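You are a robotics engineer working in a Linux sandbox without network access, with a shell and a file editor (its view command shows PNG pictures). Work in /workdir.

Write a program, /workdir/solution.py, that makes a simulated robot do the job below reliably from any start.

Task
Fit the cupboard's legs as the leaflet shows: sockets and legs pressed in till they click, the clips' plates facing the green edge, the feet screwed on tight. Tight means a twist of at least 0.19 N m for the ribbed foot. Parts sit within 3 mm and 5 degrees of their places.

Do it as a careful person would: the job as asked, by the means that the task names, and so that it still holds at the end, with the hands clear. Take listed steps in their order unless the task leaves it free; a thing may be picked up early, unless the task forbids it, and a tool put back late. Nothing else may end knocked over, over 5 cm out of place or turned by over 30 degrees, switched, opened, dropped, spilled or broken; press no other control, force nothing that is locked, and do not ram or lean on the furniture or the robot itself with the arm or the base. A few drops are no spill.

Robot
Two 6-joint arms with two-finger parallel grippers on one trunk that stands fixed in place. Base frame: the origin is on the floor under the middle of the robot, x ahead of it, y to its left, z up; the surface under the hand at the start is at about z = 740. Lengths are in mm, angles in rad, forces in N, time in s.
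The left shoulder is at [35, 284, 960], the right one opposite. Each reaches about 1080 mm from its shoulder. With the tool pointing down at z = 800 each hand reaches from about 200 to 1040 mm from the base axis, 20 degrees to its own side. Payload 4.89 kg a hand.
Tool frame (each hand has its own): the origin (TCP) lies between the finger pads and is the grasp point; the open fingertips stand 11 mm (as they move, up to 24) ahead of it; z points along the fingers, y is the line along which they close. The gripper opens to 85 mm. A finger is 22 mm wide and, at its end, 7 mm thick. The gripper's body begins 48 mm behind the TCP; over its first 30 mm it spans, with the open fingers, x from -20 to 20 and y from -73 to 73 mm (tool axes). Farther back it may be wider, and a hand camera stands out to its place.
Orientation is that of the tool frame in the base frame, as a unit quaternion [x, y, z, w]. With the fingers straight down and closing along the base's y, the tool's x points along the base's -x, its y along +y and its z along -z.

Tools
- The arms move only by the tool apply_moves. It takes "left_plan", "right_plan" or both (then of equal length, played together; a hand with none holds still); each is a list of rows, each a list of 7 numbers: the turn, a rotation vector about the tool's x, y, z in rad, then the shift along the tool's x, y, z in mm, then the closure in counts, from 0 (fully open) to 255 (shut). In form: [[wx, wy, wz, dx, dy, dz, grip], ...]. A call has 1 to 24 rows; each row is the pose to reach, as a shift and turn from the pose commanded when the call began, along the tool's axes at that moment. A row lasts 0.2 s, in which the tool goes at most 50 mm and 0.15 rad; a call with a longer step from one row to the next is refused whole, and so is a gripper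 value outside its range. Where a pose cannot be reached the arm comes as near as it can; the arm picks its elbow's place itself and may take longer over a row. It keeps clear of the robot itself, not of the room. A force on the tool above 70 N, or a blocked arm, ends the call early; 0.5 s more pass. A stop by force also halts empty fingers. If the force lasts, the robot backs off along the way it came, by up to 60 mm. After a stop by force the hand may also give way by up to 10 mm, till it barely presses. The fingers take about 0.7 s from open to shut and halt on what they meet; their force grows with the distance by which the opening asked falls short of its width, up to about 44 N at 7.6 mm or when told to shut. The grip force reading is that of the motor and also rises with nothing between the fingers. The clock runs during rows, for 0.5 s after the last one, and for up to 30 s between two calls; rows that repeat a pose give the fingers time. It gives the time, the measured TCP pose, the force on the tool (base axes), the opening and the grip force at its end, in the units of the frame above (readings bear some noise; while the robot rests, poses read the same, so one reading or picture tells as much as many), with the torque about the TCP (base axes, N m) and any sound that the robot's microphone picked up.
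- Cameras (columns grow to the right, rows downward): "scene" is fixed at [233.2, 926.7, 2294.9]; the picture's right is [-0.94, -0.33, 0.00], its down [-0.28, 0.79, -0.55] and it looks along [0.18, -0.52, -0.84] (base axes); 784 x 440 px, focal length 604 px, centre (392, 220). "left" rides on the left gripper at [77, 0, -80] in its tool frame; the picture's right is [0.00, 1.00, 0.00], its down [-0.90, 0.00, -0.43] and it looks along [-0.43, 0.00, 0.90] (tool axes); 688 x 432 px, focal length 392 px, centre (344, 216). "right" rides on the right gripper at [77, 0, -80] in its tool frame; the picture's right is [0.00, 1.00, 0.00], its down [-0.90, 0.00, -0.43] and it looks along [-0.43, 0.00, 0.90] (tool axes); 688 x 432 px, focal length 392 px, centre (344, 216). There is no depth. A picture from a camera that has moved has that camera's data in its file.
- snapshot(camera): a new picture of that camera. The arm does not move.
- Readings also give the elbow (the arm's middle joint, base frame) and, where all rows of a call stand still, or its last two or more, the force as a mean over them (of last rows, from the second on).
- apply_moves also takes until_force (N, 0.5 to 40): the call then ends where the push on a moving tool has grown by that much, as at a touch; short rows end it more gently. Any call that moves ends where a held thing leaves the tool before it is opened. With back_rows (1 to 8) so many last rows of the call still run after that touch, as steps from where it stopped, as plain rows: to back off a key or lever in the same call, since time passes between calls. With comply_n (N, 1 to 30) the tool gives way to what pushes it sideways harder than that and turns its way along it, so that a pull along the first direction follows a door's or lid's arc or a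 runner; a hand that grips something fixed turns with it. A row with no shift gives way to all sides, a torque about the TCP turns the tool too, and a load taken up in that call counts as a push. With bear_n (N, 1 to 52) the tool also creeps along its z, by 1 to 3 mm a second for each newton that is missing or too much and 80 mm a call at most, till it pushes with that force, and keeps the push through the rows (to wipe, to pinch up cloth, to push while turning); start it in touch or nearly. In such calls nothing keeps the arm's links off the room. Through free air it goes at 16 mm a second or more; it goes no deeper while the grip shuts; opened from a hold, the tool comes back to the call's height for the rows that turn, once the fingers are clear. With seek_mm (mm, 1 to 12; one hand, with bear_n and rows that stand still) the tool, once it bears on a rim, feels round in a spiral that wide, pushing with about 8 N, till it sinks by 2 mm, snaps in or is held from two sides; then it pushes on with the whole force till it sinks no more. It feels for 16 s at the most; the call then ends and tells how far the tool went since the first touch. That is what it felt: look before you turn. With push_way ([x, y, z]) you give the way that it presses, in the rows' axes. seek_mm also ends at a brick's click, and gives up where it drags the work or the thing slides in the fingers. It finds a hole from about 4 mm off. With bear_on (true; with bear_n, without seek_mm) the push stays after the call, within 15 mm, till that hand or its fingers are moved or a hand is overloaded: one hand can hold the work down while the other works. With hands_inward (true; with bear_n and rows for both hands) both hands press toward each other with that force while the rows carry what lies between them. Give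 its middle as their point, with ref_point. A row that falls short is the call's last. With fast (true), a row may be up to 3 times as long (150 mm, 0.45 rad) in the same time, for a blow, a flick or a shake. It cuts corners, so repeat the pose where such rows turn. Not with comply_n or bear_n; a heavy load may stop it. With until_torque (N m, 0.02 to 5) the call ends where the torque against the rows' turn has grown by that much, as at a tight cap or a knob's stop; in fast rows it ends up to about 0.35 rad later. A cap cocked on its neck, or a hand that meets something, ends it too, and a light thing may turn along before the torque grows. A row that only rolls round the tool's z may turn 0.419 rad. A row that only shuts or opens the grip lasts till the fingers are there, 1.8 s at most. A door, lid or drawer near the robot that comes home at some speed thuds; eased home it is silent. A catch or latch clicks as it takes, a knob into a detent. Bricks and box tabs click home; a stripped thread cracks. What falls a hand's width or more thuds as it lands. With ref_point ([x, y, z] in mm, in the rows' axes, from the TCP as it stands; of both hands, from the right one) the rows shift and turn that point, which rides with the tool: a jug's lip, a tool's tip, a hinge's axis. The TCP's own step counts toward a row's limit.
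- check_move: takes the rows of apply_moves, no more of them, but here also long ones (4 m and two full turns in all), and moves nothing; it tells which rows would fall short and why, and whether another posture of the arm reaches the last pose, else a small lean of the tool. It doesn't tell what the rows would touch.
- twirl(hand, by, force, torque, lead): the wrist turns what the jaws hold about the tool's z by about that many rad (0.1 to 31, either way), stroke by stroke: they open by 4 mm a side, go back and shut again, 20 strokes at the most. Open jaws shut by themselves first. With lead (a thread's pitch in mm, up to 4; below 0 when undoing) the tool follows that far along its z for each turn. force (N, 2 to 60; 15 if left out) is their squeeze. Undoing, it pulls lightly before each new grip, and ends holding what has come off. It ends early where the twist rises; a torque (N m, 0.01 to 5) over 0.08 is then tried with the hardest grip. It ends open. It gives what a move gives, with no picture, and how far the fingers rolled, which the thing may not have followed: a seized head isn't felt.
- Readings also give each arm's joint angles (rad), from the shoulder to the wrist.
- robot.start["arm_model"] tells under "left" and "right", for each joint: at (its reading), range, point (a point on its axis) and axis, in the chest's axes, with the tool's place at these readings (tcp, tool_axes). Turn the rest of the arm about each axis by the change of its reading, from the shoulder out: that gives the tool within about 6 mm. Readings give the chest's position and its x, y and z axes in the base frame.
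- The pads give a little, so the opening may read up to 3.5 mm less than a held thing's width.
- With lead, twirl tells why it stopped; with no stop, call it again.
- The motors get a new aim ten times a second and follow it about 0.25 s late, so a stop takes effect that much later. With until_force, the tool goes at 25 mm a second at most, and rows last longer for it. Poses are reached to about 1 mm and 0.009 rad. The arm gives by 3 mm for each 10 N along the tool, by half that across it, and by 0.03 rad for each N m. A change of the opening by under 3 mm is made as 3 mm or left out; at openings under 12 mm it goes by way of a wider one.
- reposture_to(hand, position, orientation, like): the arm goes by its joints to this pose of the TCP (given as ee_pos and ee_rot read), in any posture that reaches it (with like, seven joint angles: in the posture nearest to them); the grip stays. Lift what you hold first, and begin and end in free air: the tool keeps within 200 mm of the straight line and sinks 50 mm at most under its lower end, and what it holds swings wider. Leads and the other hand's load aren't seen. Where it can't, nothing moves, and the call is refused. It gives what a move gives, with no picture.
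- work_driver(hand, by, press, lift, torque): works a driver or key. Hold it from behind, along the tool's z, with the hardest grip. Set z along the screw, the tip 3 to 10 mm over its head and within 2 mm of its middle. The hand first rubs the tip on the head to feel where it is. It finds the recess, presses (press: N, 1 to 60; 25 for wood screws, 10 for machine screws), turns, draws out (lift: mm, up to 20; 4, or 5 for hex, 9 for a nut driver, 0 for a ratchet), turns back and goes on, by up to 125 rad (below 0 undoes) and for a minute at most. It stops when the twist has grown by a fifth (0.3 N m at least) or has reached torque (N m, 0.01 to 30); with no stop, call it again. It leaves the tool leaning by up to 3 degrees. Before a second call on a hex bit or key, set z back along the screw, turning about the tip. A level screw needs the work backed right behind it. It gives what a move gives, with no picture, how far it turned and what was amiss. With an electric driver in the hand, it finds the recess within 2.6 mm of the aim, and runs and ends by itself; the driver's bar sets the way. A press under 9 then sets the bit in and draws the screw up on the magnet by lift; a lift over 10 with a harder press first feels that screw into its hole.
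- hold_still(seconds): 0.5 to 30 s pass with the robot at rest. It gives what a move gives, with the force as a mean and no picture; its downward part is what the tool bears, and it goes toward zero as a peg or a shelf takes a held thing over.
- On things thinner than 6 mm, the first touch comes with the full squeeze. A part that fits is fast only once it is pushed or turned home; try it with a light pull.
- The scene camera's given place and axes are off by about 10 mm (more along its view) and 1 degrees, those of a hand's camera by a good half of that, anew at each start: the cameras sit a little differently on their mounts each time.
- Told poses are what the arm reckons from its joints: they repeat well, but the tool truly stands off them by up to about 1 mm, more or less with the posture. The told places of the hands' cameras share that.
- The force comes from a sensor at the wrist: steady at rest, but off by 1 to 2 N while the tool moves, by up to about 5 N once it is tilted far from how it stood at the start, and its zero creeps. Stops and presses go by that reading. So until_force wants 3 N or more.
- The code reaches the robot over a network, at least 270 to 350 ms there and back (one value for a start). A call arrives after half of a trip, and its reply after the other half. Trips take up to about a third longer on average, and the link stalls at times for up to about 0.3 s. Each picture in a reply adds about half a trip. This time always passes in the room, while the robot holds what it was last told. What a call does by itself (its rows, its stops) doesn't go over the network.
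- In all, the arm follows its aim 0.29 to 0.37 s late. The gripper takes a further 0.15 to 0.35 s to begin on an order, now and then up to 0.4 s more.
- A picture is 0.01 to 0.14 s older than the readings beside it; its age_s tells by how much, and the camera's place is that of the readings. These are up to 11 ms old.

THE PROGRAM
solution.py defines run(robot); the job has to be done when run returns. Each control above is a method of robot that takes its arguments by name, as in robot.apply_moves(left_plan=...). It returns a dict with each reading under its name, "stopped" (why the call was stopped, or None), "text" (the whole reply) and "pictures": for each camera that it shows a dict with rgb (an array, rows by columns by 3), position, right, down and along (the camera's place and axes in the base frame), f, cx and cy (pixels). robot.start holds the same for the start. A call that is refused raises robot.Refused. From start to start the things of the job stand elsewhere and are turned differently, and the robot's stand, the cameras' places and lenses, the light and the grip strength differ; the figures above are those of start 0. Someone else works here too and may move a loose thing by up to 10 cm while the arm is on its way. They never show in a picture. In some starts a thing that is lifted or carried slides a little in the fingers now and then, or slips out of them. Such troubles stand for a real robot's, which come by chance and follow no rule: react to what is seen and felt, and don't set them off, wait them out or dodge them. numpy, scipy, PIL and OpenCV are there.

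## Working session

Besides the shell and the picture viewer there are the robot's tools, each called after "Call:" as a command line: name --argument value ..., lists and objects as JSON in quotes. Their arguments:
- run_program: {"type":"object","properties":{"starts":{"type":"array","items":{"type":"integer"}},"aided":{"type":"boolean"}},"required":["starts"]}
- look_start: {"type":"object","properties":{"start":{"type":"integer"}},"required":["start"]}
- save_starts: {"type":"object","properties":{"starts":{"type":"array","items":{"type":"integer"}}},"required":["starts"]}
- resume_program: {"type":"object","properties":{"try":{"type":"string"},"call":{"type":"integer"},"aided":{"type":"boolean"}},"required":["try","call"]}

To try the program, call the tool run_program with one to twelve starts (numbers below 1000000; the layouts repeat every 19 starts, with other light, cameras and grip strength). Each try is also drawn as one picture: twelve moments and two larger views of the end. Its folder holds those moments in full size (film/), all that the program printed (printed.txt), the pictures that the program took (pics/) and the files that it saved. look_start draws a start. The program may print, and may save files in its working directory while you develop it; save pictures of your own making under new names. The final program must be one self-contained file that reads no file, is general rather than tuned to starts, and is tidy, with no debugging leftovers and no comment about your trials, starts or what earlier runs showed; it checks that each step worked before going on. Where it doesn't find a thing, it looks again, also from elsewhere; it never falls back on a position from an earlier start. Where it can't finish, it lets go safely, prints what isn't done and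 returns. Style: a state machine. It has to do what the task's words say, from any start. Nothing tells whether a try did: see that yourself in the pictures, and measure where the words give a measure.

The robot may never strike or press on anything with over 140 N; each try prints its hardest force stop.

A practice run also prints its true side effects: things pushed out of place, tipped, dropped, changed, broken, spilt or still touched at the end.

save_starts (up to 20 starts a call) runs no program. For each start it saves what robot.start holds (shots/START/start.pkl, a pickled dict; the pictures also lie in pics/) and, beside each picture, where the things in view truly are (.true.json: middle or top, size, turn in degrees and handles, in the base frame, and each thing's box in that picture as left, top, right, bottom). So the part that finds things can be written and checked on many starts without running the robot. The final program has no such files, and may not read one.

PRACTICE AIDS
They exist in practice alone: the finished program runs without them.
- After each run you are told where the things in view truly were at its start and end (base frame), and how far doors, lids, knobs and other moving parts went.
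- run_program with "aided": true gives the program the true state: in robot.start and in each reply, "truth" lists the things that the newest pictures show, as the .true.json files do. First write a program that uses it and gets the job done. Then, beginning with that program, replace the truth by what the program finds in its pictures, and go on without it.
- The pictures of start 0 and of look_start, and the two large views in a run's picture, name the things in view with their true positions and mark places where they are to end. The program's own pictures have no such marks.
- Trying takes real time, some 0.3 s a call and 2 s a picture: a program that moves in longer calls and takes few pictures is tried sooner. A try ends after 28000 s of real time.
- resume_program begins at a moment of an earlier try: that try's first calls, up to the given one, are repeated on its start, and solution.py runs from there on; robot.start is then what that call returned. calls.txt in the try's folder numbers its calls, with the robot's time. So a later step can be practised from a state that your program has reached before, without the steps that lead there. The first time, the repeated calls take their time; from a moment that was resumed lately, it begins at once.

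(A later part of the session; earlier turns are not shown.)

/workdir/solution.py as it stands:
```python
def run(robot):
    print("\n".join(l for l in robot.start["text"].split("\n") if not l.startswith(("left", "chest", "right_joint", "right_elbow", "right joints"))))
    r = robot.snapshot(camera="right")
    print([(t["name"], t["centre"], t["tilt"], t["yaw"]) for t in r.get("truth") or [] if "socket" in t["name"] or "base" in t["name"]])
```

```bash
cd /workdir; cp tmp/final_v2.py solution.py; cat src/20_vision.py
```

```text
# -------------------------------------------------------------------------------------- vision

def disc(radius):
    return cv2.getStructuringElement(cv2.MORPH_ELLIPSE, (2 * int(radius) + 1,) * 2)


def paint(canvas, outlines, value=1):
    """Fill the convex hull of each set of picture points."""
    for uv in outlines:
        hull = cv2.convexHull(np.round(uv * 16).astype(np.int32))
        cv2.fillConvexPoly(canvas, hull, value, shift=4)
    return canvas


def told_camera(picture):
    """The camera's pose as the robot tells it."""
    axes = np.stack([picture["right"], picture["down"], picture["along"]], axis=1)
    return Pose(rot(rotvec(axes)), picture["position"])


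class View:
    """A picture from a hand's camera, with the tool's pose, the camera's mount on it and the fingers' opening."""

    def __init__(self, picture, tool, mount, gap):
        self.tool, self.mount = tool, mount
        self.fingers = finger_shape(gap)
        self.rgb = np.asarray(picture["rgb"])[..., :3]
        self.smooth = cv2.GaussianBlur(self.rgb.astype(np.float32), (0, 0), 0.8)
        self.focal, self.centre = picture["f"], np.array([picture["cx"], picture["cy"]]) - 0.5
        self.extent = np.array(self.rgb.shape[1::-1])

    @property
    def camera(self):
        return self.tool @ self.mount

    def project(self, points):
        q = self.camera.inv()(points)
        return q[..., :2] / np.maximum(q[..., 2:], 5) * self.focal + self.centre

    def on_level(self, uv, z):
        """Where the rays through picture points meet the level z."""
        uv, camera = np.atleast_2d(uv), self.camera
        rays = np.c_[(uv - self.centre) / self.focal, np.ones(len(uv))] @ camera.R.T
        return camera.p + rays * (z - camera.p[2]) / np.minimum(rays[:, 2:], -0.05)

    def pixels_per_mm(self, point):
        return self.focal / max(self.camera.inv()(point)[2], 5)

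    def contains(self, uv, margin=0):
        return ((uv >= margin) & (uv <= self.extent - 1 - margin)).all(-1)

    def outlines(self, shape, pose):
        """Picture points around each convex piece of a shape, cut off just in front of the camera."""
        for hull in shape.hulls:
            points = pose(hull)
            depth = self.camera.inv()(points)[:, 2] - 20
            ahead = depth > 0
            if ahead.any():
                share = (depth[ahead, None] / (depth[ahead, None] - depth[~ahead]))[..., None]
                cuts = points[ahead, None] * (1 - share) + points[~ahead] * share
                yield self.project(np.vstack([points[ahead], cuts.reshape(-1, 3)]))

    def mask(self, shape, pose, grown=0):
        canvas = paint(np.zeros(self.rgb.shape[:2], np.uint8), self.outlines(shape, pose))
        return cv2.dilate(canvas, disc(grown)) > 0

    def sample(self, image, uv):
        uv = uv.astype(np.float32)
        return cv2.remap(image, uv[..., 0], uv[..., 1], cv2.INTER_CUBIC, borderMode=cv2.BORDER_REPLICATE)

    def colours(self, board=None, leaflet=None):
        """Masks of the colours that matter, judged against the colour of the wooden table."""
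        image = self.smooth + 8
        unseen = self.mask(self.fingers, self.tool, 10 if board is None else 4)
        on_board, on_leaflet = (self.mask(shape, pose, 4) if pose else np.zeros_like(unseen)
                                for shape, pose in ((BOARD, board), (LEAFLET, leaflet)))
        pixels = image[::3, ::3][(self.mask(WORKTOP, Pose()) & ~(unseen | on_board | on_leaflet))[::3, ::3]]
        pixels = pixels[(pixels[:, 0] > 70) & (pixels[:, 0] > pixels[:, 1])]
        if len(pixels) < 300:
            wood = np.percentile(image[~unseen], 70, axis=0) * (0.8, 0.65, 0.46)
        else:
            warmth = (pixels[:, 0] + pixels[:, 1]) / pixels[:, 2]
            wood = np.median(pixels[warmth >= np.percentile(warmth, 40)], axis=0)
        r, g, b = np.moveaxis(image / wood, 2, 0)
        blue = np.log(b / r)
        green = (np.log(g / r) > 0.17) & (np.log(b / g) < 0.16) & (g > 0.4)

        # On the board and the leaflet, a part must be bluer or far darker than the board: shadows and print are not.
        white = on_board & ~unseen & (g > 1.12)
        unclipped = white & (self.smooth.max(2) < 245)
        hue = blue - (np.median(blue[unclipped]) if unclipped.sum() > 1000 else 0.43)
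        shade = g / (np.median(g[white]) if white.sum() > 1000 else 1.4)
        grey = np.where(on_board | on_leaflet, (hue > 0.04) & (shade < 0.9) | (shade < 0.4),
                        (blue > 0.3) & (g < 1.12) | (r + g < 0.62))
        grey = cv2.morphologyEx((grey & ~green).astype(np.uint8), cv2.MORPH_OPEN, disc(3)) > 0
        return {"unseen": unseen, "green": green, "paper": (blue > 0.2) & (g > 1.12),
                "orange": (np.log(r / g) > 0.15) & (r > 0.3), "grey": grey, "shade": g}

    def holes(self):
        """Picture points of the middles of dark round spots on a bright ground."""
        grey = self.rgb.astype(np.float32).mean(2)
        ground = cv2.morphologyEx(cv2.GaussianBlur(grey, (0, 0), 1.5), cv2.MORPH_CLOSE, np.ones((31, 31)))
        depth = 1 - grey / np.maximum(ground, 1)
        count, labels, stats, _ = cv2.connectedComponentsWithStats(((depth > 0.4) & (ground > 110)).astype(np.uint8))
        found = []
        for k in range(1, count):
            x, y, w, h, area = stats[k]
            if 12 < area < 900 and area > 0.62 * w * h and self.contains(np.array([[x, y], [x + w, y + h]]), 3).all():
                box = np.s_[y - 2:y + h + 2, x - 2:x + w + 2]
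                spot = cv2.dilate((labels[box] == k).astype(np.uint8), disc(1))
                weight = ((depth[box] - 0.2) / 0.4).clip(0, 1) * spot
                found.append((np.mgrid[box][::-1] * weight).sum((1, 2)) / weight.sum())
        return np.array(found).reshape(-1, 2)

    def visible_edges(self, shape, pose, blockers=(), around=None):
        """Edge samples in sight: their places, picture points, picture normals and the share in sight."""
        eye = pose.inv()(self.camera.p)
        points, tangents = shape.edges(eye)
        if around is not None:
            keep = np.linalg.norm(pose(points) - around[0], axis=1) < around[1]
            points, tangents = points[keep], tangents[keep]
        keep = ~shape.hides(points, eye)
        points, tangents = pose(points[keep]), tangents[keep] @ pose.R.T
        uv = self.project(points)
        along = self.project(points + 0.1 * tangents) - uv
        keep = self.contains(uv, 4) & (np.linalg.norm(along, axis=1) > 1e-3)
        for other, place in [(self.fingers, self.tool), *blockers]:
            keep &= ~other.hides(place.inv()(points), place.inv()(self.camera.p), grown=1.2)
        return points[keep], uv[keep], unit(along[keep, ::-1] * (1, -1)), keep.mean() if len(keep) else 0.0

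    def contrast_across(self, uv, normals, reach):
        """Offsets along each normal, and the colour change and the contrast found there."""
        steps = np.arange(-reach - 1, reach + 1.1, 0.5)
        profile = self.sample(self.smooth, uv[:, None] + steps[:, None] * normals[:, None])
        change = np.linalg.norm(profile[:, 2:] - profile[:, :-2], axis=2)
        return steps[1:-1], change, change / (profile[:, 1:-1].mean(2).clip(0) + 25)

    def nearest_edges(self, uv, normals, reach):
        """For each point, the offset of the likeliest edge along its normal, and that edge's contrast."""
        steps, change, contrast = self.contrast_across(uv, normals, reach)
        peak = (change[:, 1:-1] >= change[:, 2:]) & (change[:, 1:-1] >= change[:, :-2])
        merit = peak * contrast[:, 1:-1].clip(0, 0.4) * np.exp(-(steps[1:-1] / reach) ** 2)
        i, k = np.arange(len(uv)), merit.argmax(1) + 1
        a, b, c = change[i, k - 1], change[i, k], change[i, k + 1]
        offset = steps[k] + 0.25 * ((a - c) / np.minimum(a - 2 * b + c, -1e-6)).clip(-1, 1)
        return offset, np.where(merit.max(1) > 0, contrast[i, k], 0)

    def best_shift(self, uv, normals, reach):
        """Offsets along the normals of the picture shift that lays most points on edges."""
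        steps, _, contrast = self.contrast_across(uv, normals, reach + 1)
        shifts = np.mgrid[-reach:reach + 1, -reach:reach + 1].reshape(2, -1).T
        shifts = shifts[np.hypot(*shifts.T) <= reach]
        index = np.round((shifts @ normals.T - steps[0]) * 2).astype(int)
        merit = np.tanh(contrast / 0.3)[np.arange(len(uv)), index].mean(1)
        merit = merit * (1 - 0.08 * (shifts ** 2).sum(1) / reach ** 2)
        return normals @ shifts[merit.argmax()]


@dataclass
class Fit:
    pose: Pose
    score: float = 0.0      # share of the edges in sight that the picture bears out
    sight: float = 0.0      # share of the edges that are in sight


def fit_edges(view, shape, guess, leeway, frame=np.eye(3), search=0.0, blockers=(), around=None):
    """Move a shape from its guessed pose till its edges lie on those in the picture.

    leeway gives the likely error in the three shifts and three turns along the axes of frame;
    search is how many mm away from the guess to look for the shape as a whole.
    """
    basis = np.kron(np.eye(2), frame) * leeway
    pivot = guess(shape.middle) if around is None else around[0]
    shift_reach = int(min(search * view.pixels_per_mm(pivot), 45))
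    state, pose = np.zeros(6), guess
    for reach in ([None] if shift_reach > 1 else []) + [4, 3, 2, 1.5, 1.5]:
        points, uv, normals, sight = view.visible_edges(shape, pose, blockers, around)
        if len(points) < 15:
            return Fit(guess)
        if reach is None:
            offset, weight = view.best_shift(uv, normals, shift_reach), np.ones(len(uv))
        else:
            offset, contrast = view.nearest_edges(uv, normals, reach)
            weight = ((contrast - 0.04) / 0.2).clip(0, 1)
        q = view.camera.inv()(points)
        pull = np.c_[normals, -(normals * q[:, :2]).sum(1) / q[:, 2]] * view.focal / q[:, 2:] @ view.camera.R.T
        jacobian = np.c_[pull, np.cross(points - pivot, pull)] @ basis
        step = np.zeros(6)
        for _ in range(4):
            trust = weight / (1 + ((offset - jacobian @ step) / (0.3 * (reach or 1e3))) ** 2)
            weighted = jacobian.T * trust * min(1, 200 / len(points))
            step = np.linalg.solve(weighted @ jacobian + np.eye(6), weighted @ offset - state)
        state += step
        shift, turn = np.split(basis @ state, 2)
        pose = Pose(rot(turn), pivot + shift) @ Pose(p=-pivot) @ guess
    return Fit(pose, float(np.mean((np.abs(offset - jacobian @ step) < 1.1) * (weight > 0.15))), sight)


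def place_sheet(views, evidence, points, weights, candidates):
    """The (x, y, yaw) at which weighted points of a sheet best meet each view's evidence, and its merit."""
    def merit(places):
        total = np.zeros(len(places))
        for first in range(0, len(places), 4000):
            x, y, yaw = places[first:first + 4000].T[..., None]
            world = np.stack([x + points[:, 0] * np.cos(yaw) - points[:, 1] * np.sin(yaw),
                              y + points[:, 0] * np.sin(yaw) + points[:, 1] * np.cos(yaw), points[:, 2] + 0 * x], -1)
            for view, image in zip(views, evidence):
                uv = view.project(world).astype(np.float32)
                total[first:first + 4000] += cv2.remap(image, uv[..., 0], uv[..., 1], cv2.INTER_NEAREST) @ weights
        return total / np.abs(weights).sum() / len(views)

    places = candidates
    for step in (8, 4, 2, 0):
        merits = merit(places)
        best = places[merits.argmax()]
        places = best + np.array(list(itertools.product(range(-3, 4), repeat=3))) * (step, step, step / 300)
    return best, merits.max()


def signed(mask, unseen):
    return cv2.GaussianBlur(np.where(unseen, 0, np.where(mask, 1, -1)).astype(np.float32), (0, 0), 4)


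def border(x0, x1, y0, y1, z=0.0):
    """Points around a rectangle."""
    along = np.linspace(0, 1, 6, endpoint=False)[:, None]
    corners = np.array([(x0, y0, z), (x1, y0, z), (x1, y1, z), (x0, y1, z)])
    return np.vstack([a + along * (b - a) for a, b in zip(corners, np.roll(corners, -1, 0))])


def grid(*axes):
    return np.stack(np.meshgrid(*axes, indexing="ij"), -1).reshape(-1, len(axes))


def find_board(views, z):
    """The board's rough pose from its white face and its green edge, or None."""
    masks = [view.colours() for view in views]
    inside = np.vstack([border(-170, 170, -123, 123, z), border(-80, 80, -60, 60, z)[::2]])
    outside = border(-196, 196, -149, 149, z)
    weights = np.r_[np.ones(len(inside)), -np.ones(len(outside))]
    candidates = grid(np.arange(420, 900, 15), np.arange(-330, 331, 15), np.radians(np.arange(0, 180, 6)))
    evidence = [signed(mask["paper"], mask["unseen"]) for mask in masks]
    (x, y, yaw), merit = place_sheet(views, evidence, np.vstack([inside, outside]), weights, candidates)
    poses = [flat(x, y, z, yaw + turn) @ Pose(p=5 * EY) for turn in (0, np.pi)]
    margin = Shape(boxes=[((-170, -165, 0), (170, -125, 0))])
    green = [sum((mask["green"] & view.mask(margin, pose)).sum() for view, mask in zip(views, masks)) for pose in poses]
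    return poses[np.argmax(green)] if merit > 0.3 and max(green) > 3 * min(green) + 200 else None


def find_leaflet(view, board):
    """The pose of the leaflet that leans behind the work, or None."""
    masks = view.colours(board)
    paper = (masks["paper"] & ~view.mask(BOARD, board, 8)).astype(np.uint8)
    evidence = signed(cv2.morphologyEx(paper, cv2.MORPH_CLOSE, disc(12)) > 0, masks["unseen"])
    inside = np.vstack([border(-196, 196, 14, 288), border(-150, 150, 50, 200)])
    outside = border(-226, 226, -16, 320)
    weights = np.r_[np.ones(len(inside)), np.full(len(outside), -1.5)]
    table = board.p[2] - BOARD_THICKNESS
    points = Pose(LEAFLET_LEAN, EZ * table)(np.vstack([inside, outside]))
    candidates = grid(np.arange(board.p[0] + 120, 1200, 20), np.arange(-500, 501, 20),
                      np.radians(np.arange(-138, -41, 6)))
    (x, y, yaw), merit = place_sheet([view], [evidence], points, weights, candidates)
    if merit < 0.5:
        return None
    rough = flat(x, y, table, yaw) @ Pose(LEAFLET_LEAN)
    return fit_edges(view, LEAFLET, rough, (10, 10, 2, 0.005, 0.005, 0.05), search=10).pose


def pair_holes(view, spots, holes, slack, gate):
    """Which holes show as which spots. Slack (0 to 1) is how far the pattern may be shifted, turned and scaled."""
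    if not len(spots):
        return np.zeros(0, int), spots
    middle = holes.mean(0)
    seen, pattern = ((points - middle) @ (1, 1j, 0) for points in (view.on_level(spots, holes[0, 2]), holes))
    best, most = None, -1
    for turn, scale in grid(*[np.linspace(-0.1, 0.1, 11) * slack if slack else [0]] * 2):
        errors = seen - pattern[:, None] * np.exp(scale + 1j * turn)
        gaps = np.abs(errors - np.r_[0, errors[np.abs(errors) < 40 * slack]][:, None, None])
        merits = (gate - gaps.min(2)).clip(0).sum(1)
        if merits.max() > most:
            best, most = gaps[merits.argmax()], merits.max()
    index = np.flatnonzero(best.min(1) < gate)
    return index, spots[best.argmin(1)[index]]


def calibrate_camera(views, board):
    """The camera's pose on the hand and the board's pose from the holes in several views, or None."""
    spots, told = [view.holes() for view in views], views[0].mount

    def apply(state):
        for view in views:
            view.mount = told @ Pose(rot(state[3:6]), state[:3])
        return board.moved(state[6:9], EZ * state[9])

    def errors(state):
        holes = apply(state)(HOLES)
        return np.vstack([view.project(holes[index]) - seen for view, (index, seen) in zip(views, pairs)]).ravel()

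    state = np.zeros(10)
    likely = np.array([30, 30, 30, 0.05, 0.05, 0.05, 100, 100, 1, 1])
    for slack, gate in ((1, 8), (0.3, 5), (0, 2), (0, 1.2)):
        holes = apply(state)(HOLES)
        pairs = [pair_holes(view, seen, holes, slack, gate) for view, seen in zip(views, spots)]
        if sum(len(index) >= 7 for index, _ in pairs) < 4:
            return None
        state = least_squares(lambda s: np.r_[errors(s), s / likely], state,
                              loss="soft_l1", f_scale=0.5, x_scale=likely).x
    if np.sqrt(np.mean(errors(state) ** 2)) > 0.7:
        return None
    return views[0].mount, apply(state)


def surface_under(points, board):
    """The height of the board or the table under points."""
    return board.p[2] - BOARD_THICKNESS * (BOARD.distance(board.inv()(points) * (1, 1, 0)) > 0.01)


def resting(kind, turn, middle, surface):
    """The pose of a part that is turned so and touches the level surface, with its middle above a given point."""
    shape = SHAPES[kind]
    return Pose(turn, (*(middle - turn @ shape.middle)[:2], surface + 0.4 - (shape.points @ turn[2]).min()))


def level_turns(kind, rest):
    """The turns in which a part that rests so looks different."""
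    span = 360 if abs(rest[2, 2]) < 0.99 or kind == "clip" else 90 if kind == "socket" else 1
    return [rot(EZ * yaw) @ rest for yaw in np.radians(np.arange(0, span, 10))]


def all_turns(kind):
    """Turns that show a part from every side."""
    own = np.radians(np.arange(0, {"socket": 90, "clip": 360}.get(kind, 1), 15))
    return [yaw.R @ tipped(degrees) @ rot(EZ * spin) for degrees in range(0, 91 if kind in ("clip", "leg") else 181, 15)
            for yaw in spins(max(1, round(24 * np.sin(np.radians(degrees))))) for spin in own]


def fit_part(view, kind, guess, leeway, frame=np.eye(3), search=3.0, blockers=()):
    """Fit a part's edges. The turns of a leg's thread look alike, so several starts along it are tried."""
    shape = SHAPES[kind]
    starts = [(0, search)] + [(slide, 0) for slide in (range(-10, 11) if kind == "leg" else [0])]
    fits = [fit_edges(view, shape, guess @ Pose(p=EZ * slide), leeway, frame, wide, blockers) for slide, wide in starts]
    best = max(fits, key=lambda fit: fit.score)
    return fit_edges(view, shape, best.pose, leeway, frame, 0, blockers)


def fit_held(view, kind, held):
    """Fit a part in the fingers. It may have slid; it has swung only if the picture says so clearly."""
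    guess = view.tool @ held
    across = unit(np.cross(view.tool.R[:, 1], guess.axis))
    frame = np.stack([across, np.cross(guess.axis, across), guess.axis], 1)
    slid = fit_part(view, kind, guess, (1, 1, 2, 0.008, 0.002, 0.02), frame, search=5)
    swung = fit_part(view, kind, guess, (3, 1, 3, 0.008, 0.04, 0.02), frame, search=5)
    return swung if swung.score > slid.score + 0.1 else slid


class Finder:
    """Finds the loose parts in one view: blobs of their colours, then outlines, then edges."""

    def __init__(self, view, bench, may_lean=None):
        """may_lean names a kind of part that may also lie at an odd angle."""
        self.view, self.bench, self.may_lean = view, bench, may_lean
        self.board, self.known = bench.board, bench.built()
        self.masks = view.colours(bench.board, bench.leaflet)
        self.unseen = self.masks["unseen"].copy()
        for shape, pose in self.known:
            self.unseen |= view.mask(shape, pose, 3)

    def parts(self):
        found = []
        for colour, kinds in (("orange", ["clip"]), ("grey", ["socket", "foot", "leg"])):
            for part in self.explain((self.masks[colour] & ~self.unseen).astype(np.uint8), kinds):
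                if all(apart(part.middle, other.middle) > 25 for other in found):
                    found.append(part)
        return found

    def is_gone(self, part):
        """Whether the picture shows the part's place, and little of its colour there."""
        seen = self.view.mask(part.shape, part.pose) & ~self.unseen
        sight = self.view.visible_edges(part.shape, part.pose, self.known)[3]
        colour = self.masks["orange" if part.kind == "clip" else "grey"]
        return sight > 0.6 and seen.any() and colour[seen].mean() < 0.35

    def explain(self, blobs, kinds):
        """Take the thickest blob that is left, again and again, and see which part it is."""
        view, table = self.view, self.bench.table
        filled = np.zeros_like(blobs)
        closed = cv2.morphologyEx(blobs, cv2.MORPH_CLOSE, disc(2))
        for contour in cv2.findContours(closed, cv2.RETR_LIST, cv2.CHAIN_APPROX_SIMPLE)[0]:
            if cv2.contourArea(contour) < (70 * view.pixels_per_mm(view.on_level(contour[0], table)[0])) ** 2:
                cv2.drawContours(filled, [contour], 0, 1, -1)
        filled |= blobs
        thickness = cv2.distanceTransform(np.pad(filled, 1), cv2.DIST_L2, 3)[1:-1, 1:-1]
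        for _ in range(80):
            _, radius, _, seed = cv2.minMaxLoc(thickness)
            if radius < 5:
                return
            place = view.on_level(seed, table + 25)[0]
            part = None
            if 9 < radius / view.pixels_per_mm(place) < 42 and self.bench.may_lie_at(place):
                part = self.identify(filled, kinds, place)
            cv2.circle(thickness, seed, int(1.6 * radius), 0, -1)
            if part:
                thickness[view.mask(part.shape, part.pose, 4)] = 0
                yield part

    def identify(self, filled, kinds, place):
        """The part near a place that best explains the blob there, or None."""
        view = self.view
        surface = surface_under(place, self.board)
        scale = 0.6 / view.pixels_per_mm(place)
        window = np.c_[np.eye(2) * scale, 70 - scale * view.project(place)]
        evidence = np.where(self.unseen, 0, np.where(filled, 1, -1)).astype(np.float32)
        evidence = cv2.warpAffine(cv2.blur(evidence, (max(1, round(1 / scale)),) * 2), window, (141, 141))

        def guesses(kind, turns, count):
            parts = [self.match(evidence, window, kind, resting(kind, turn, place, surface)) for turn in turns]
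            return sorted(parts, key=lambda part: -part.score)[:count]

        def level(rests):
            return [guess for kind in kinds for rest in RESTS[kind][rests]
                    for guess in guesses(kind, level_turns(kind, rest), 1 if kind == "leg" else 5)]

        def improve(best, candidates, least, leaning=False):
            """Less likely ways of lying must fit clearly better."""
            least = max(least, best[0].score + 0.1)
            for guess in candidates:
                if guess.score > max(0.45, least - 1):
                    part, sight = self.measure(guess, leaning)
                    if part.score > least:
                        best, least = (part, sight), part.score
            return best

        candidates = level(slice(1))
        best = improve((Part(kinds[0], Pose()), 0), candidates, 1.2)
        if best[0].score < 1.62:
            fallen = level(slice(1, None))
            best = improve(best, fallen, 1.35)
            promising = max(guess.score for guess in candidates + fallen) > 0.55
            if self.may_lean in kinds and best[0].score < 1.55 and promising:
                best = improve(best, guesses(self.may_lean, all_turns(self.may_lean), 12), 1.35, leaning=True)
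        return best[0] if best[1] > 0.8 else None

    def match(self, evidence, window, kind, pose):
        """Slide a part's outline over the evidence; gives it where it matches best."""
        view = self.view
        outlines = [uv @ window[:, :2] + window[:, 2] - 22 for uv in view.outlines(SHAPES[kind], pose)]
        inside = paint(np.zeros((97, 97), np.uint8), outlines)
        rim = cv2.dilate(inside, disc(4)) - inside
        template = (0.6 * inside / max(inside.sum(), 1) - 0.4 * rim / max(rim.sum(), 1)).astype(np.float32)
        _, merit, _, at = cv2.minMaxLoc(cv2.matchTemplate(evidence, template, cv2.TM_CCORR))
        middle = pose(SHAPES[kind].middle)
        shifted = view.on_level(view.project(middle) + (np.array(at) - 22) / window[0, 0], middle[2])[0]
        return Part(kind, pose.moved(shifted - middle), merit)

    def measure(self, guess, leaning):
        """Fit a guess to the edges; gives the part, with no score if the picture belies it, and its share in sight."""
        kind, shape, pose = guess.kind, guess.shape, guess.pose
        if kind == "leg":
            pose = max(pose, pose @ Pose(rot(EX * np.pi), 2 * shape.middle), key=self.roughness)
        if leaning:
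            afloat = fit_edges(self.view, shape, pose, (10, 10, 10, 0.15, 0.15, 0.15), blockers=self.known)
            pose = self.grounded(shape, afloat.pose)
        leeway = (10, 10, 2, 0.1, 0.1, 0.1) if leaning else (10, 10, 0.3, 0.001, 0.001, 0.2)
        fit = fit_part(self.view, kind, pose, leeway, blockers=self.known)
        score = guess.score + fit.score if fit.score >= 0.4 and self.shades_suit(kind, fit.pose) else 0
        return Part(kind, fit.pose, score, self.view.pixels_per_mm(guess.middle)), fit.sight

    def shades_suit(self, kind, pose):
        """Sockets and feet are black; a leg is grey and, being round, unevenly lit."""
        dark, middle, bright = np.percentile(self.masks["shade"][self.view.mask(SHAPES[kind], pose)], (20, 50, 90))
        if kind == "leg":
            return middle >= 0.35 and bright - dark > 0.1 * middle
        return kind == "clip" or middle <= 0.8

    def grounded(self, shape, pose):
        """Slide a pose along the line of sight till it touches the table or the board."""
        points, middle = pose(shape.points), pose(shape.middle)
        drop = (points[:, 2] - surface_under(points, self.board)).min()
        return pose.moved(self.view.on_level(self.view.project(middle), middle[2] - drop)[0] - middle)

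    def roughness(self, leg):
        """How rough a leg looks where its thread should be."""
        toward = heading(leg.inv()(self.view.camera.p))
        z, angle = np.meshgrid(np.arange(76, 102, 0.5), toward + np.linspace(-0.7, 0.7, 7))
        uv = self.view.project(leg(np.stack([16 * np.cos(angle), 16 * np.sin(angle), z], -1)))
        shade = np.log(self.view.sample(self.view.smooth, uv).mean(2).clip(5))
        return np.median(np.abs(np.diff(shade, axis=1)).mean(1))
```

```bash
cd /workdir; cat src/50_plan.py; cat dev/trace.py; cat dev/sabotage.py; cat dev/sabotage2.py; cat dev/t9.py; ls runs | tail -30
```

```text
# ------------------------------------------------------------------------------------ planning

PITCHES = (0, 0.25, -0.25, 0.5, -0.5, 0.7, -0.7, 0.785, -0.785, 0.9, -0.9)
CIRCLE = np.radians(np.arange(0, 360, 15))
SPREADS = (20.0, 9.0)   # how much wider than a part the fingers open to take it, with room and without
RELEASE = 14.0          # and to let it go
MOST_ASKEW = 0.3        # slope of the fingers' closing line
STOPOVER_HOVER = 45.0
PUSH, PUSH_HOVER = 30.0, 65.0

# To press or turn a part in its slot: the fingertips' height on it, and their opening.
WORK_FINGERS = {"socket": (27.7, 30), "leg": (110, 0), "foot": (29, 56)}


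@dataclass
class Grasp:
    arm: Arm
    part: Part
    tool: Pose
    width: float
    opening: float
    rise: float         # from how far above and behind its place the tool comes in
    back: float
    cost: float = 0.0

    @property
    def held(self):
        """The part's pose in the tool's frame; a round part is reckoned from the fingers' closing line."""
        held = self.tool.inv() @ self.part.pose
        if self.part.kind in ("leg", "foot"):
            held = held @ Pose(rot(EZ * wrap(heading(held.R[1]) - np.pi / 2, np.pi)))
        return held

    def standoff(self, share=1.0):
        """Where the tool starts to feel its way to the part."""
        return self.tool.raised(share * self.rise) @ Pose(p=-share * self.back * EZ)


@dataclass
class Goal:
    """Where a part is to go: a slot, with the part's pose on the board, or a place to put it down."""
    slot: Slot
    pose: Pose
    cost: float


def lean(tool):
    return np.arccos(np.clip(-tool.axis[2], -1, 1))


def manageable(tool):
    """Whether a part can be set down with the tool at this attitude."""
    return lean(tool) < 1.0 and abs(tool.R[2, 1]) < MOST_ASKEW


def finger_places(part, board):
    """The tool poses, each as deep as it can be, that have the part between the fingers; with the widths."""
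    depths = (11, 9, 7, 5, 3)
    for grip in RECIPES[part.kind].grips[:None if part.fallen else 1]:
        pinch = part.pose(grip.pinch)
        closing = [y for spin in spins(grip.turns) if abs((y := part.pose.R @ spin.R[:, 1])[2]) < MOST_ASKEW]
        upright = [np.stack([x, y, np.cross(x, y)], 1) for y in closing for x in [unit(np.cross(EZ, y))]]
        tools = [Pose(axes @ rot(EY * pitch), pinch) @ Pose(p=EZ * (depth - fingertip(grip.width)))
                 for axes in upright for pitch in PITCHES for depth in depths]
        if not tools:
            continue
        hand = np.vstack([hand_balls(grip.width + spread) for spread in (5, 12, SPREADS[0])])
        balls = placed(hand + (0, 0, 1, 0), tools)
        above = (balls[..., 2] - balls[..., 3]).min(1) - surface_under(pinch, board)
        free = ((distance_to(part.shape, part.pose, balls) > 1.2) & (above > 3)).reshape(-1, len(depths))
        for k in np.flatnonzero(free.any(1)):
            yield tools[k * len(depths) + free[k].argmax()], grip.width


def grasps(bench, arms, part, slot=None):
    """The ways in which the arms can take a part, the easiest first."""
    options = list(finger_places(part, bench.board))
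    space, found = bench.space(without=slot or part), []
    rise, back = (10, 85) if slot else (45, 40)
    for arm, width, spread in itertools.product(arms, {width for _, width in options}, SPREADS):
        opening = width + spread
        ways = [Grasp(arm, part, tool, width, opening, rise, back) for tool, w in options if w == width]
        cost = space.cost(arm, [way.tool for way in ways], (width, opening)) + 1.5 * (spread < SPREADS[0])
        cost += space.cost(arm, [way.standoff() for way in ways], (opening,), least=12)
        cost += space.cost(arm, [way.standoff(0.5) for way in ways], (opening,)) / 2
        for way, awkward in zip(ways, cost):
            camera_low = max(0, -way.tool.R[2, 0])
            plate_hidden = part.kind == "clip" and not part.fallen and way.tool.axis @ part.pose.R[:, 1] > -0.3
            askew = abs(way.tool.R[2, 1]) > 0.1
            failed = sum(apart(tool.p, way.tool.p) < 20 and np.trace(tool.R.T @ way.tool.R) > 2.8
                         for tool in bench.failed_grasps)
            way.cost = awkward + 2 * lean(way.tool) ** 2 + 1.5 * (camera_low ** 2 + plate_hidden + askew + failed)
        found += [way for way in ways if np.isfinite(way.cost)]
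    return sorted(found, key=lambda way: way.cost)


def placing_cost(space, arm, tools, width, hover):
    """How awkward it is to bring a part down to each of these tool poses and let it go."""
    cost = np.array([2 * lean(tool) ** 2 if manageable(tool) else np.inf for tool in tools])
    opened = width + RELEASE
    for height, openings in ((0, (width, opened)), (hover / 2, (opened,)), (hover, (opened,))):
        able = np.flatnonzero(np.isfinite(cost))
        if len(able):
            cost[able] += space.cost(arm, [tools[k].raised(height) for k in able], openings) / (3 if height else 1)
    return cost


def best_slot(bench, grasp, held):
    """The easiest slot for the part as it is held, or None."""
    if grasp.part.fallen:
        return None
    recipe, space = RECIPES[grasp.part.kind], bench.space(without=grasp.part)
    places = [(slot, bench.board(slot.corner)) for slot in bench.due() if not slot.filled]
    goals = [Goal(slot, slot.home @ turn, apart(place, grasp.part.middle) / 400 - place[0] / 500)
             for slot, place in places for turn in spins(recipe.turns)]
    tools = [bench.board @ goal.pose @ held.inv() for goal in goals]
    for goal, cost in zip(goals, placing_cost(space, grasp.arm, tools, grasp.width, recipe.hover)):
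        goal.cost += cost
    return min((goal for goal in goals if np.isfinite(goal.cost)), key=lambda goal: goal.cost, default=None)


def direct_grasp(bench, arm, part, enough=6):
    """The best grasp by which this arm can take a part straight to a slot, or None."""
    found = []
    for grasp in [] if part.fallen else grasps(bench, [arm], part):
        goal = best_slot(bench, grasp, grasp.held)
        if goal:
            grasp.cost += goal.cost
            found.append(grasp)
            if len(found) == enough:
                break
    return min(found, key=lambda grasp: grasp.cost, default=None)


def free_spots(bench, part):
    """Level places with room around them, the handiest for both arms first."""
    others = [other.middle for other in bench.loose if other is not part] + [bench.board(corner) for corner in CORNERS]
    spots = [bench.board((x, y, 0)) for x, y in grid((0, -45, 45), (0, -55, 55))]
    table = [np.array((x, y, bench.table)) for x, y in grid(np.arange(400, 900, 35), np.arange(-490, 491, 35))]
    spots += [spot for spot in table if bench.inland(spot) > 20 and BOARD.distance(bench.board.inv()(spot)) > 70]
    room = [min(apart(spot, other) for other in others) for spot in spots]
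    cost = [apart(spot, (560, 0)) - 3 * min(free, 130) - bench.inland(spot) for spot, free in zip(spots, room)]
    return [spots[k] for k in np.argsort(cost) if room[k] > 85 and bench.may_lie_at(spots[k] + 100 * EX)]


def best_stopover(bench, arms, grasp, held):
    """Where to put the held part down so that one of the arms, if any are given, can fit it from there; or None."""
    part = grasp.part
    space, tries = bench.space(without=part), 0
    for spot in free_spots(bench, part)[:40]:
        poses = [resting(part.kind, rot(EZ * yaw) @ part.next_rest, spot, spot[2]) @ twin
                 for yaw in CIRCLE for twin in TWINS[part.kind]]
        costs = placing_cost(space, grasp.arm, [pose @ held.inv() for pose in poses], grasp.width, STOPOVER_HOVER)
        order = [k for k in np.argsort(costs) if np.isfinite(costs[k])]
        for k in order[::3]:
            trial = copy.copy(bench)
            trial.loose = [other for other in bench.loose if other is not part]
            if not arms or part.fallen or any(direct_grasp(trial, arm, Part(part.kind, poses[k]), 1) for arm in arms):
                return Goal(None, poses[k], costs[k])
            tries += 1
            if tries > 12:
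                return None
    return None


def stopover_grasp(bench, takers, arms, part):
    """A grasp by which one of the takers can bring a part to a better place or rest, or None."""
    landings = [Pose(part.next_rest) @ twin for twin in TWINS[part.kind]]
    ways = [way for way in grasps(bench, takers, part) if any(manageable(pose @ way.held.inv()) for pose in landings)]
    return next((way for way in ways[:3] + ways[3::6][:6] if best_stopover(bench, arms, way, way.held)), None)


def best_push(bench, arms, part):
    """How shut fingers can push a hemmed-in part toward more room: the arm, its first and last pose; or None."""
    space, surface = bench.space(without=part), surface_under(part.middle, bench.board)
    things = [(shape, pose) for shape, pose in space.things if shape is not BOARD or surface == bench.table]
    body = placed(np.c_[part.shape.skin, np.zeros(len(part.shape.skin))], [part.pose])
    pushes = []
    for way in [turn.R[:, 0] for turn in spins(24)]:
        along = body + np.linspace(0, PUSH, 4)[:, None, None] * (*way, 0)
        room = np.min([np.full(4, FAR)] + [distance_to(shape, pose, along) for shape, pose in things], axis=0)
        if room.min() < min(room[0], 3) - 1:
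            continue
        gain = room[-1] / 6 + min(bench.inland(part.middle + PUSH * way), 100) / 30
        for turn, pitch, height in itertools.product(np.arange(4) * np.pi / 2, (0, 0.5, -0.5), (6, 14, 23, 29)):
            tips = [Pose(tool_axes(heading(way) + turn, pitch), (*(part.middle - back * way)[:2], surface + height))
                    for back in range(20, 81, 4)]
            tools = [tip @ Pose(p=-fingertip(0) * EZ) for tip in tips]
            free = distance_to(part.shape, part.pose, placed(hand_balls(0), tools)) > 3
            if free[-1] and not free.all():
                start = tools[np.flatnonzero(~free)[-1] + 1]
                pushes.append((start, start.moved((PUSH + 5) * way), (height / 15) ** 2 + 2 * pitch ** 2 - gain))
    if not pushes:
        return None
    starts, ends, cost = zip(*pushes)
    hovers = [start.raised(PUSH_HOVER) for start in starts]
    costs = np.array([cost + space.cost(arm, starts, (0,)) / 2 + space.cost(arm, ends, (0,)) / 2
                      + space.cost(arm, hovers, (0,), least=12) for arm in arms])
    side, k = np.unravel_index(costs.argmin(), costs.shape)
    return (arms[side], starts[k], ends[k]) if np.isfinite(costs.min()) else None


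def best_viewpoint(space, arm, target, distance, yaws, pitches, taken, load=None):
    """A route to a pose that looks at the target, if possible from a side not yet taken; or None."""
    poses = [arm.viewpoint(target, distance * scale, yaw, pitch)
             for scale in (1, 0.85, 1.2) for yaw in yaws for pitch in pitches]
    cost = space.cost(arm, poses, (arm.gap,), least=19)
    for k, pose in enumerate(poses):
        camera = pose @ arm.mount
        cost[k] += 0.25 * np.linalg.norm(rotvec(pose.R @ arm.aim.R.T)) + 2 * (1 + camera.axis[2])
        cost[k] += 4 * abs(np.linalg.norm(camera.p - target) / distance - 1)
        cost[k] += sum(np.exp(-np.linalg.norm(camera.p - place) / 70) for place in taken) * 4
    for k in np.argsort(cost)[:12]:
        route = space.route(arm, poses[k], load) if np.isfinite(cost[k]) else None
        if route:
            return route
    return None


def work_pose(bench, arm, slot):
    """The upright tool pose from which a slot's part is pressed or turned, with roll to spare both ways; or None."""
    height, opening = WORK_FINGERS[slot.kind]
    point = bench.board(slot.home(EZ * (height + fingertip(opening))))
    poses = [Pose(tool_axes(yaw), point) for yaw in CIRCLE]
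    space, cost = bench.space(without=slot), arm.posture(poses)[1] ** 2
    for lift in (0, RECIPES[slot.kind].loose + 25):
        cost += space.cost(arm, [pose.raised(lift) for pose in poses], (opening,))
    return poses[cost.argmin()] if np.isfinite(cost.min()) else None


# ---- development tracing
import pickle, time
np.set_printoptions(precision=1,suppress=True,linewidth=200)
_log=open('trace.txt','w'); _pics=[]
def T(*a): print(*a,file=_log,flush=True)
def _p(p): return f'{p.p} yaw {np.degrees(p.yaw):.1f} ax {p.axis*100}'
_print=print
def print(*a,**k):
    _print(*a,**k)
    if 'file' not in k: _print('  !!',*a,file=_log,flush=True)
_F=[None]; _state=['']
def _wrap(name):
    f=getattr(Fitter,name)
    def g(self):
        _F[0]=self; _state[0]=name; t=time.process_time(); T(f'[{self.arm.reading["time_s"]:.0f}s #{_n[0]}] {name.upper()} {self.arm.side}')
        r=f(self)
        if name=='choose' and r is State.APPROACH: w=self.way; T('    ',w.part.kind,'tilt %.0f'%np.degrees(tilt(w.part.pose.R)),w.part.middle,w.arm.side,'lean %.0f open %.0f cost %.1f'%(np.degrees(lean(w.tool)),w.opening,w.cost),'cpu %.1f'%(time.process_time()-t))
        if name in('calibrate','survey','search'): T('    ',[(p.kind,round(np.degrees(tilt(p.pose.R))),p.middle.round()[:2].tolist(),round(p.score,2)) for p in self.bench.loose], _p(self.bench.board), self.bench.leaflet and _p(self.bench.leaflet))
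        return r
    setattr(Fitter,name,g)
for _s in State: _wrap(_s.name.lower())
_n=[0]; _call=Arm.call
def call(self,control,**a):
    r=_call(self,control,**a); _n[0]+=1
    h=[l for l in r['text'].split('\n') if l.startswith(('heard','stopped','fingers rolled')) or 'reach' in l]
    st=_F[0]
    if h or 'until_force' in a or abs(self.force).max()>6 or _state[0]=='tighten' and abs(self.twist)>.12: T('      ',control,self.pose.p,'F',self.force,'tw',self.twist,'gap',self.gap,[x[:90] for x in h if 'changed by as much' not in x])
    return r
Arm.call=call
def look(self):
    r=self.robot.snapshot(camera=self.side); _n[0]+=1
    view=View(r['pictures'][self.side],told_camera(r['pictures'][self.side])@self.told_mount.inv(),self.mount,self.gap)
    miss=self.aim.inv()@view.tool
    self.aim=self.aim@Pose(rot(0.5*rotvec(miss.R)),0.5*miss.p)
    b=_F[0].bench; view.n=len(_pics)
    _pics.append(dict(pic={k:(cv2.imencode('.png',v,[cv2.IMWRITE_PNG_COMPRESSION,1])[1] if k=='rgb' else v) for k,v in r['pictures'][self.side].items()},tool=(view.tool.R,view.tool.p),mount=(self.mount.R,self.mount.p),gap=self.gap,truth=r.get('truth'),side=self.side,
        board=b.board and (b.board.R,b.board.p),held=_F[0].held and (_F[0].held.R,_F[0].held.p),slots=[(s.filled,s.fast,s.done) for s in b.slots]))
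    T('       look',view.n,'miss',miss.p); _last[0]=r.get('truth')
    return view
_last=[None]
Arm.look=look
def _truth(c):
    if not _last[0]: return ''
    t=min(_last[0],key=lambda t:np.linalg.norm(np.array(t['centre'])-c)); return f" | truth {t['name']} {t['centre']} yaw {t['yaw']} tilt {t['tilt']}"
_fh=fit_held; _fp=fit_part; _slid=[0]
def fit_part(*a,**k): _slid[0]=_fp(*a,**k); return _slid[0]
def fit_held(view,kind,held):
    f=_fh(view,kind,held); kind+=''; d=(view.tool@held).inv()@f.pose; c=f.pose(SHAPES[kind].middle)
    T('       held',kind,'shift',view.tool.R.T@(c-(view.tool@held)(SHAPES[kind].middle)),'turn',np.degrees(rotvec(d.R)),'score %.2f'%f.score,'SWUNG' if f is _slid[0] else 'firm (%.2f)'%_slid[0].score,c,_truth(c)); return f
_tb=Bench.track_board
def track_board(self,view,corner,blockers=()):
    w=self.board; ok=_tb(self,view,corner,blockers); T('       board',ok,self.board(corner)-w(corner),'%.2f'%np.degrees(self.board.yaw-w.yaw)); return ok
Bench.track_board=track_board
_ms=Bench.measure_slot
def measure_slot(self,view,slot):
    r=_ms(self,view,slot); T('       slot',slot.kind,slot.corner[:2],r and _p(r),_truth(self.board(slot.home(SHAPES[slot.kind].middle)))); return r
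Bench.measure_slot=measure_slot
_run=run
def run(robot):
    try: _run(robot)
    finally: pickle.dump(_pics,open('views.pkl','wb'))

# ---- development: let parts slip on purpose
import random
MOST_SETBACKS=250
_drop={'armed':False,'count':{}, 'kinds':('socket','leg','clip','foot'),'per':{'socket':2,'leg':3,'clip':3,'foot':2},'last':False}
_carry=Fitter.carry; _follow=Arm.follow
def carry(self):
    k=self.way.part.kind; n=_drop['count'].get(k,0)
    if not n and not _drop['count']: random.seed(int(self.bench.board.p[0]*1000))
    _drop['armed']= self.misses==0 and n<_drop['per'][k] and not self.way.part.fallen and random.random()<0.8 and self.goal is not None and not _drop['last'] or (self.misses==0 and n==0)
    _drop['last']=_drop['armed'] and random.random()<0.6
    try: return _carry(self)
    finally: _drop['armed']=False
Fitter.carry=carry
def follow(self,poses,opening=None):
    f=_F[0]
    if not _drop['armed'] or len(poses)<4: return _follow(self,poses,opening)
    _drop['armed']=False; k=f.way.part.kind; _drop['count'][k]=_drop['count'].get(k,0)+1
    edge=[abs(BOARD.distance(f.bench.board.inv()((p@f.held)(SHAPES[k].middle))*(1,1,0)+(0,0,-9))-0) for p in poses]
    loc=[f.bench.board.inv()((p@f.held)(SHAPES[k].middle)) for p in poses]
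    edge=[abs(max(abs(q[0])-182,abs(q[1]+10)-141)) for q in loc]
    i=int(np.argmin(edge))+1 if random.random()<0.4 else random.randint(2,len(poses))
    _follow(self,poses[:i]); T('   ## DROP',k,loc[i-1],'step',i,len(poses))
    self.play([self.aim]*2,f.way.width+12); self.play([self.aim],0)
    raise Setback('sabotage')
Arm.follow=follow
def _giveup(self):
    b=self.bench; due=b.due(); T('   ## GIVE UP',[s.kind for s in due]); _print('GIVE UP',due[0].kind)
    for s in due:
        s.done=True
        if not s.filled and s.kind!='clip':
            for o in b.slots:
                if o.corner is s.corner and not o.filled: o.done=True
    self.surveys=0; self.inspected=True
    return State.CHOOSE
_survey=Fitter.survey
def survey(self): return _giveup(self) if self.surveys>=2 else _survey(self)
Fitter.survey=survey
_check=Fitter.check
def check(self):
    r=_check(self)
    if r is State.FINISH: self.slot.done=True; T('   ## GIVE UP slot'); return State.CHOOSE
    return r
Fitter.check=check
_obs=Bench.observe
def observe(self,view,may_lean=None):
    t=time.process_time(); r=_obs(self,view,may_lean)
    if may_lean: T('       saw',[(p.kind,round(np.degrees(tilt(p.pose.R))),p.middle.round().tolist(),round(p.score,2)) for p in r if p.kind==may_lean],'cpu %.0f'%(time.process_time()-t),'| truth',[(t['centre'],t['tilt'],t['foot_top_z'][0]) for t in _last[0] or [] if may_lean in t['name'].split()[-1] and apart(t['centre'],_F[0].last_place)<200])
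    return r
Bench.observe=observe
_print0=_print
def _print(*a,**k):
    if 'file' in k or 'GIVE' in str(a[0]) or 'done' in str(a[0]) or 'fitted' in str(a[0]): _print0(*a,**k)

# ---- development: aim badly and lose the board on purpose
import random
_bad={}
_insert=Fitter.insert
def insert(self):
    k=self.way.part.kind; n=_bad.get(k,0)
    if not _bad: random.seed(int(self.bench.board.p[0]*1000))
    if self.misses==0 and n<(3 if k!='foot' else 2):
        _bad[k]=n+1; a=random.uniform(0,6.28); r={'socket':random.uniform(1.5,3.5),'leg':random.uniform(2,3.5),'clip':random.uniform(1.5,3.5),'foot':random.uniform(3,5)}[k]
        self.goal.pose=self.goal.pose.moved((r*np.cos(a),r*np.sin(a),0)); T('   ## OFFSET',k,round(r,1))
    return _insert(self)
Fitter.insert=insert
_check=Fitter.check; _lost=set()
def check(self):
    s=self.slot; b=self.bench
    if s.kind not in _lost and len(b.due())==(2 if s.kind!='clip' else 1) and random.random()<0.7:
        _lost.add(s.kind); a=random.uniform(0,6.28); r=random.uniform(20,45)
        b.board=b.board.moved((r*np.cos(a),r*np.sin(a),0),EZ*random.uniform(-.1,.1)); T('   ## BOARD OFF',s.kind,round(r))
    return _check(self)
Fitter.check=check
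from views import *
import json,os
D='/workdir/runs/031_start43/pics/'
def pic(f,gap=85,mount=MOUNT):
    j=json.load(open(D+f+'.json')); j['rgb']=cv2.imread(D+f+'.png')[...,::-1]
    return View(j,told_camera(j)@MOUNT.inv(),mount,gap)
N=[os.path.basename(f)[:-4] for f in sorted(glob.glob(D+'*_right.png'))]
V=[pic(f) for f in N[1:10]]; del V[4]
mount,board=calibrate_camera(V,flat(609,1,758,np.radians(-92)))
b=Bench(); b.board=board; print(board.p,np.degrees(board.yaw))
v=pic('071_right',85,mount)
P=[p for p in b.observe(v) if p.kind=='socket']; print([(p.middle,np.degrees(p.pose.yaw),p.score) for p in P])
ims=[draw(v,[(SOCKET,P[0].pose)],scale=3)[200:900,700:1500]]
for f in ('080_right','087_right','094_right'):
    v=pic(f,42,mount); slot=min(b.slots[:4],key=lambda s:apart(board(s.corner),v.tool.p))
    guess=(board@slot.home).raised(50); guess=Pose(guess.R,(*v.tool.p[:2],guess.p[2])); held=v.tool.inv()@guess
    F=fit_held(v,'socket',held); print(f,'fit_held',round(F.score,2),np.degrees(rotvec(F.pose.R@guess.R.T)))
    for s in (-.15,-.1,-.05,0,.05,.1,.15):
        G=fit_held(v,'socket',held@Pose(rot(EZ*s))); print('    ',s,round(G.score,2),np.degrees(rotvec(G.pose.R@guess.R.T)),G.pose.p-guess.p)
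    if f=='080_right': ims.append(draw(v,[(SOCKET,F.pose)],scale=3)[500:1200,650:1450])
sheet(ims,2,'/workdir/tmp/s43.png')
025_start26
026_start26
027_start31
027_start32
027_start33
027_start34
028_start26
028_start30
028_start32
028_start33
028_start34
028_start37
029_start35
029_start36
029_start38
029_start39
030_start36
031_start40
031_start41
031_start42
031_start43
031_start44
032_start45
032_start46
032_start47
032_start48
032_start49
033_start45
034_start45
035_start45
```

```bash
cd /workdir; for r in runs/031_* runs/032_*; do echo "== $r"; cat $r/printed.txt; done; ls runs/032_start45; sed -n 1,3p runs/032_start45/calls.txt; wc -l runs/03[12]_*/calls.txt; cat runs/03[345]_start45/printed.txt | cut -c1-220 | head -90
```

```text
== runs/031_start40
all parts are fitted
== runs/031_start41
grasp: the fingers met something beside the socket
all parts are fitted
== runs/031_start42
all parts are fitted
== runs/031_start43
the socket stopped 10 mm short of its place
the socket stopped 11 mm short of its place
the socket stopped 11 mm short of its place
all parts are fitted
== runs/031_start44
all parts are fitted
== runs/032_start45
the socket stopped 9 mm short of its place
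find_board: the right arm did not get where it was sent (stopped in row 18 (right hand): the held thing left the tool; the commanded pose is now the measured one)
grasp: the right arm did not get where it was sent (it fell short)
carry: the right arm did not get where it was sent (it fell short)
grasp: the fingers did not close on the socket
grasp: the fingers met something beside the socket
grasp: the fingers met something beside the socket
grasp: the fingers met something beside the socket
grasp: the fingers met something beside the socket
find_board: the board can't be measured
carry: the right arm did not get where it was sent (stopped in row 5 (right hand): the held thing left the tool; the commanded pose is now the measured one)
no foot can be found or taken
not done: foot, foot
== runs/032_start46
carry: the right arm did not get where it was sent (stopped in row 5 (right hand): the held thing left the tool; the commanded pose is now the measured one)
all parts are fitted
== runs/032_start47
all parts are fitted
== runs/032_start48
carry: the right arm did not get where it was sent (stopped in row 4 (right hand): the held thing left the tool; the commanded pose is now the measured one)
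approach: the left arm did not get where it was sent (it fell short)
all parts are fitted
== runs/032_start49
grasp: the fingers did not close on the socket
all parts are fitted
calls.txt
film
film.png
pics
printed.txt
solution.py
1 3.4 s apply_moves
2 5.7 s apply_moves
3 6.0 s snapshot
   431 runs/031_start40/calls.txt
   419 runs/031_start41/calls.txt
   411 runs/031_start42/calls.txt
   437 runs/031_start43/calls.txt
   428 runs/031_start44/calls.txt
   528 runs/032_start45/calls.txt
   459 runs/032_start46/calls.txt
   415 runs/032_start47/calls.txt
   443 runs/032_start48/calls.txt
   401 runs/032_start49/calls.txt
  4372 total
time_s: 216.8
right_ee_pos: [736.5, -169.3, 795.9]
right_ee_rot: [-0.141, 0.99, -0.001, -0.001]
right_ft_force: [-0.3, 0.2, 2.3]
right_ft_torque: [-0.37, 0.04, -0.05]
right_finger_gap: 41.7
right_grasp_force: 42.8
heard: snap
stopped in row 10 (right hand): the force on the tool changed by as much as was asked; the commanded pose now lies on the row's line, as far along as the tool got
[('cupboard base', [643.0, -41.0, 749.0], 0, -89.0), ('leg socket', [731.0, 91.0, 767.0], 0, -89.0), ('leg socket', [736.0, -169.0, 767.0], 0, 91.0), ('leg socket', [532.0, 292.0, 759.0], 0, 147.0), ('leg socket', [565.0
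time_s: 234.3
right_ee_pos: [736.6, -168.4, 795.4]
right_ee_rot: [-0.142, 0.99, -0.003, 0.0]
right_ft_force: [-1.1, 7.8, 8.3]
right_mean force: [-0.48, 0.22, 8.01]
right_ft_torque: [0.16, 0.15, 0.15]
right_finger_gap: 41.7
right_grasp_force: 42.3
the right tool went since the first touch: [-0.1, 0.9, -0.7]
[('cupboard base', [643.0, -40.0, 749.0], 0, -89.0), ('leg socket', [732.0, 92.0, 766.0], 0, -89.0), ('leg socket', [736.0, -168.0, 767.0], 0, 91.0), ('leg socket', [532.0, 292.0, 759.0], 0, 147.0), ('leg socket', [565.0
time_s: 235.8
right_ee_pos: [736.7, -171.0, 832.5]
right_ee_rot: [-0.14, 0.99, -0.01, 0.002]
right_ft_force: [-0.2, 1.2, -9.0]
right_ft_torque: [-0.43, -0.32, -0.25]
right_finger_gap: 41.7
right_grasp_force: 42.7
[('cupboard base', [645.0, -44.0, 769.0], 6, -89.0), ('leg socket', [734.0, 88.0, 774.0], 6, -89.0), ('leg socket', [737.0, -172.0, 804.0], 1, 91.0), ('leg socket', [532.0, 292.0, 759.0], 0, 147.0), ('leg socket', [565.0
```

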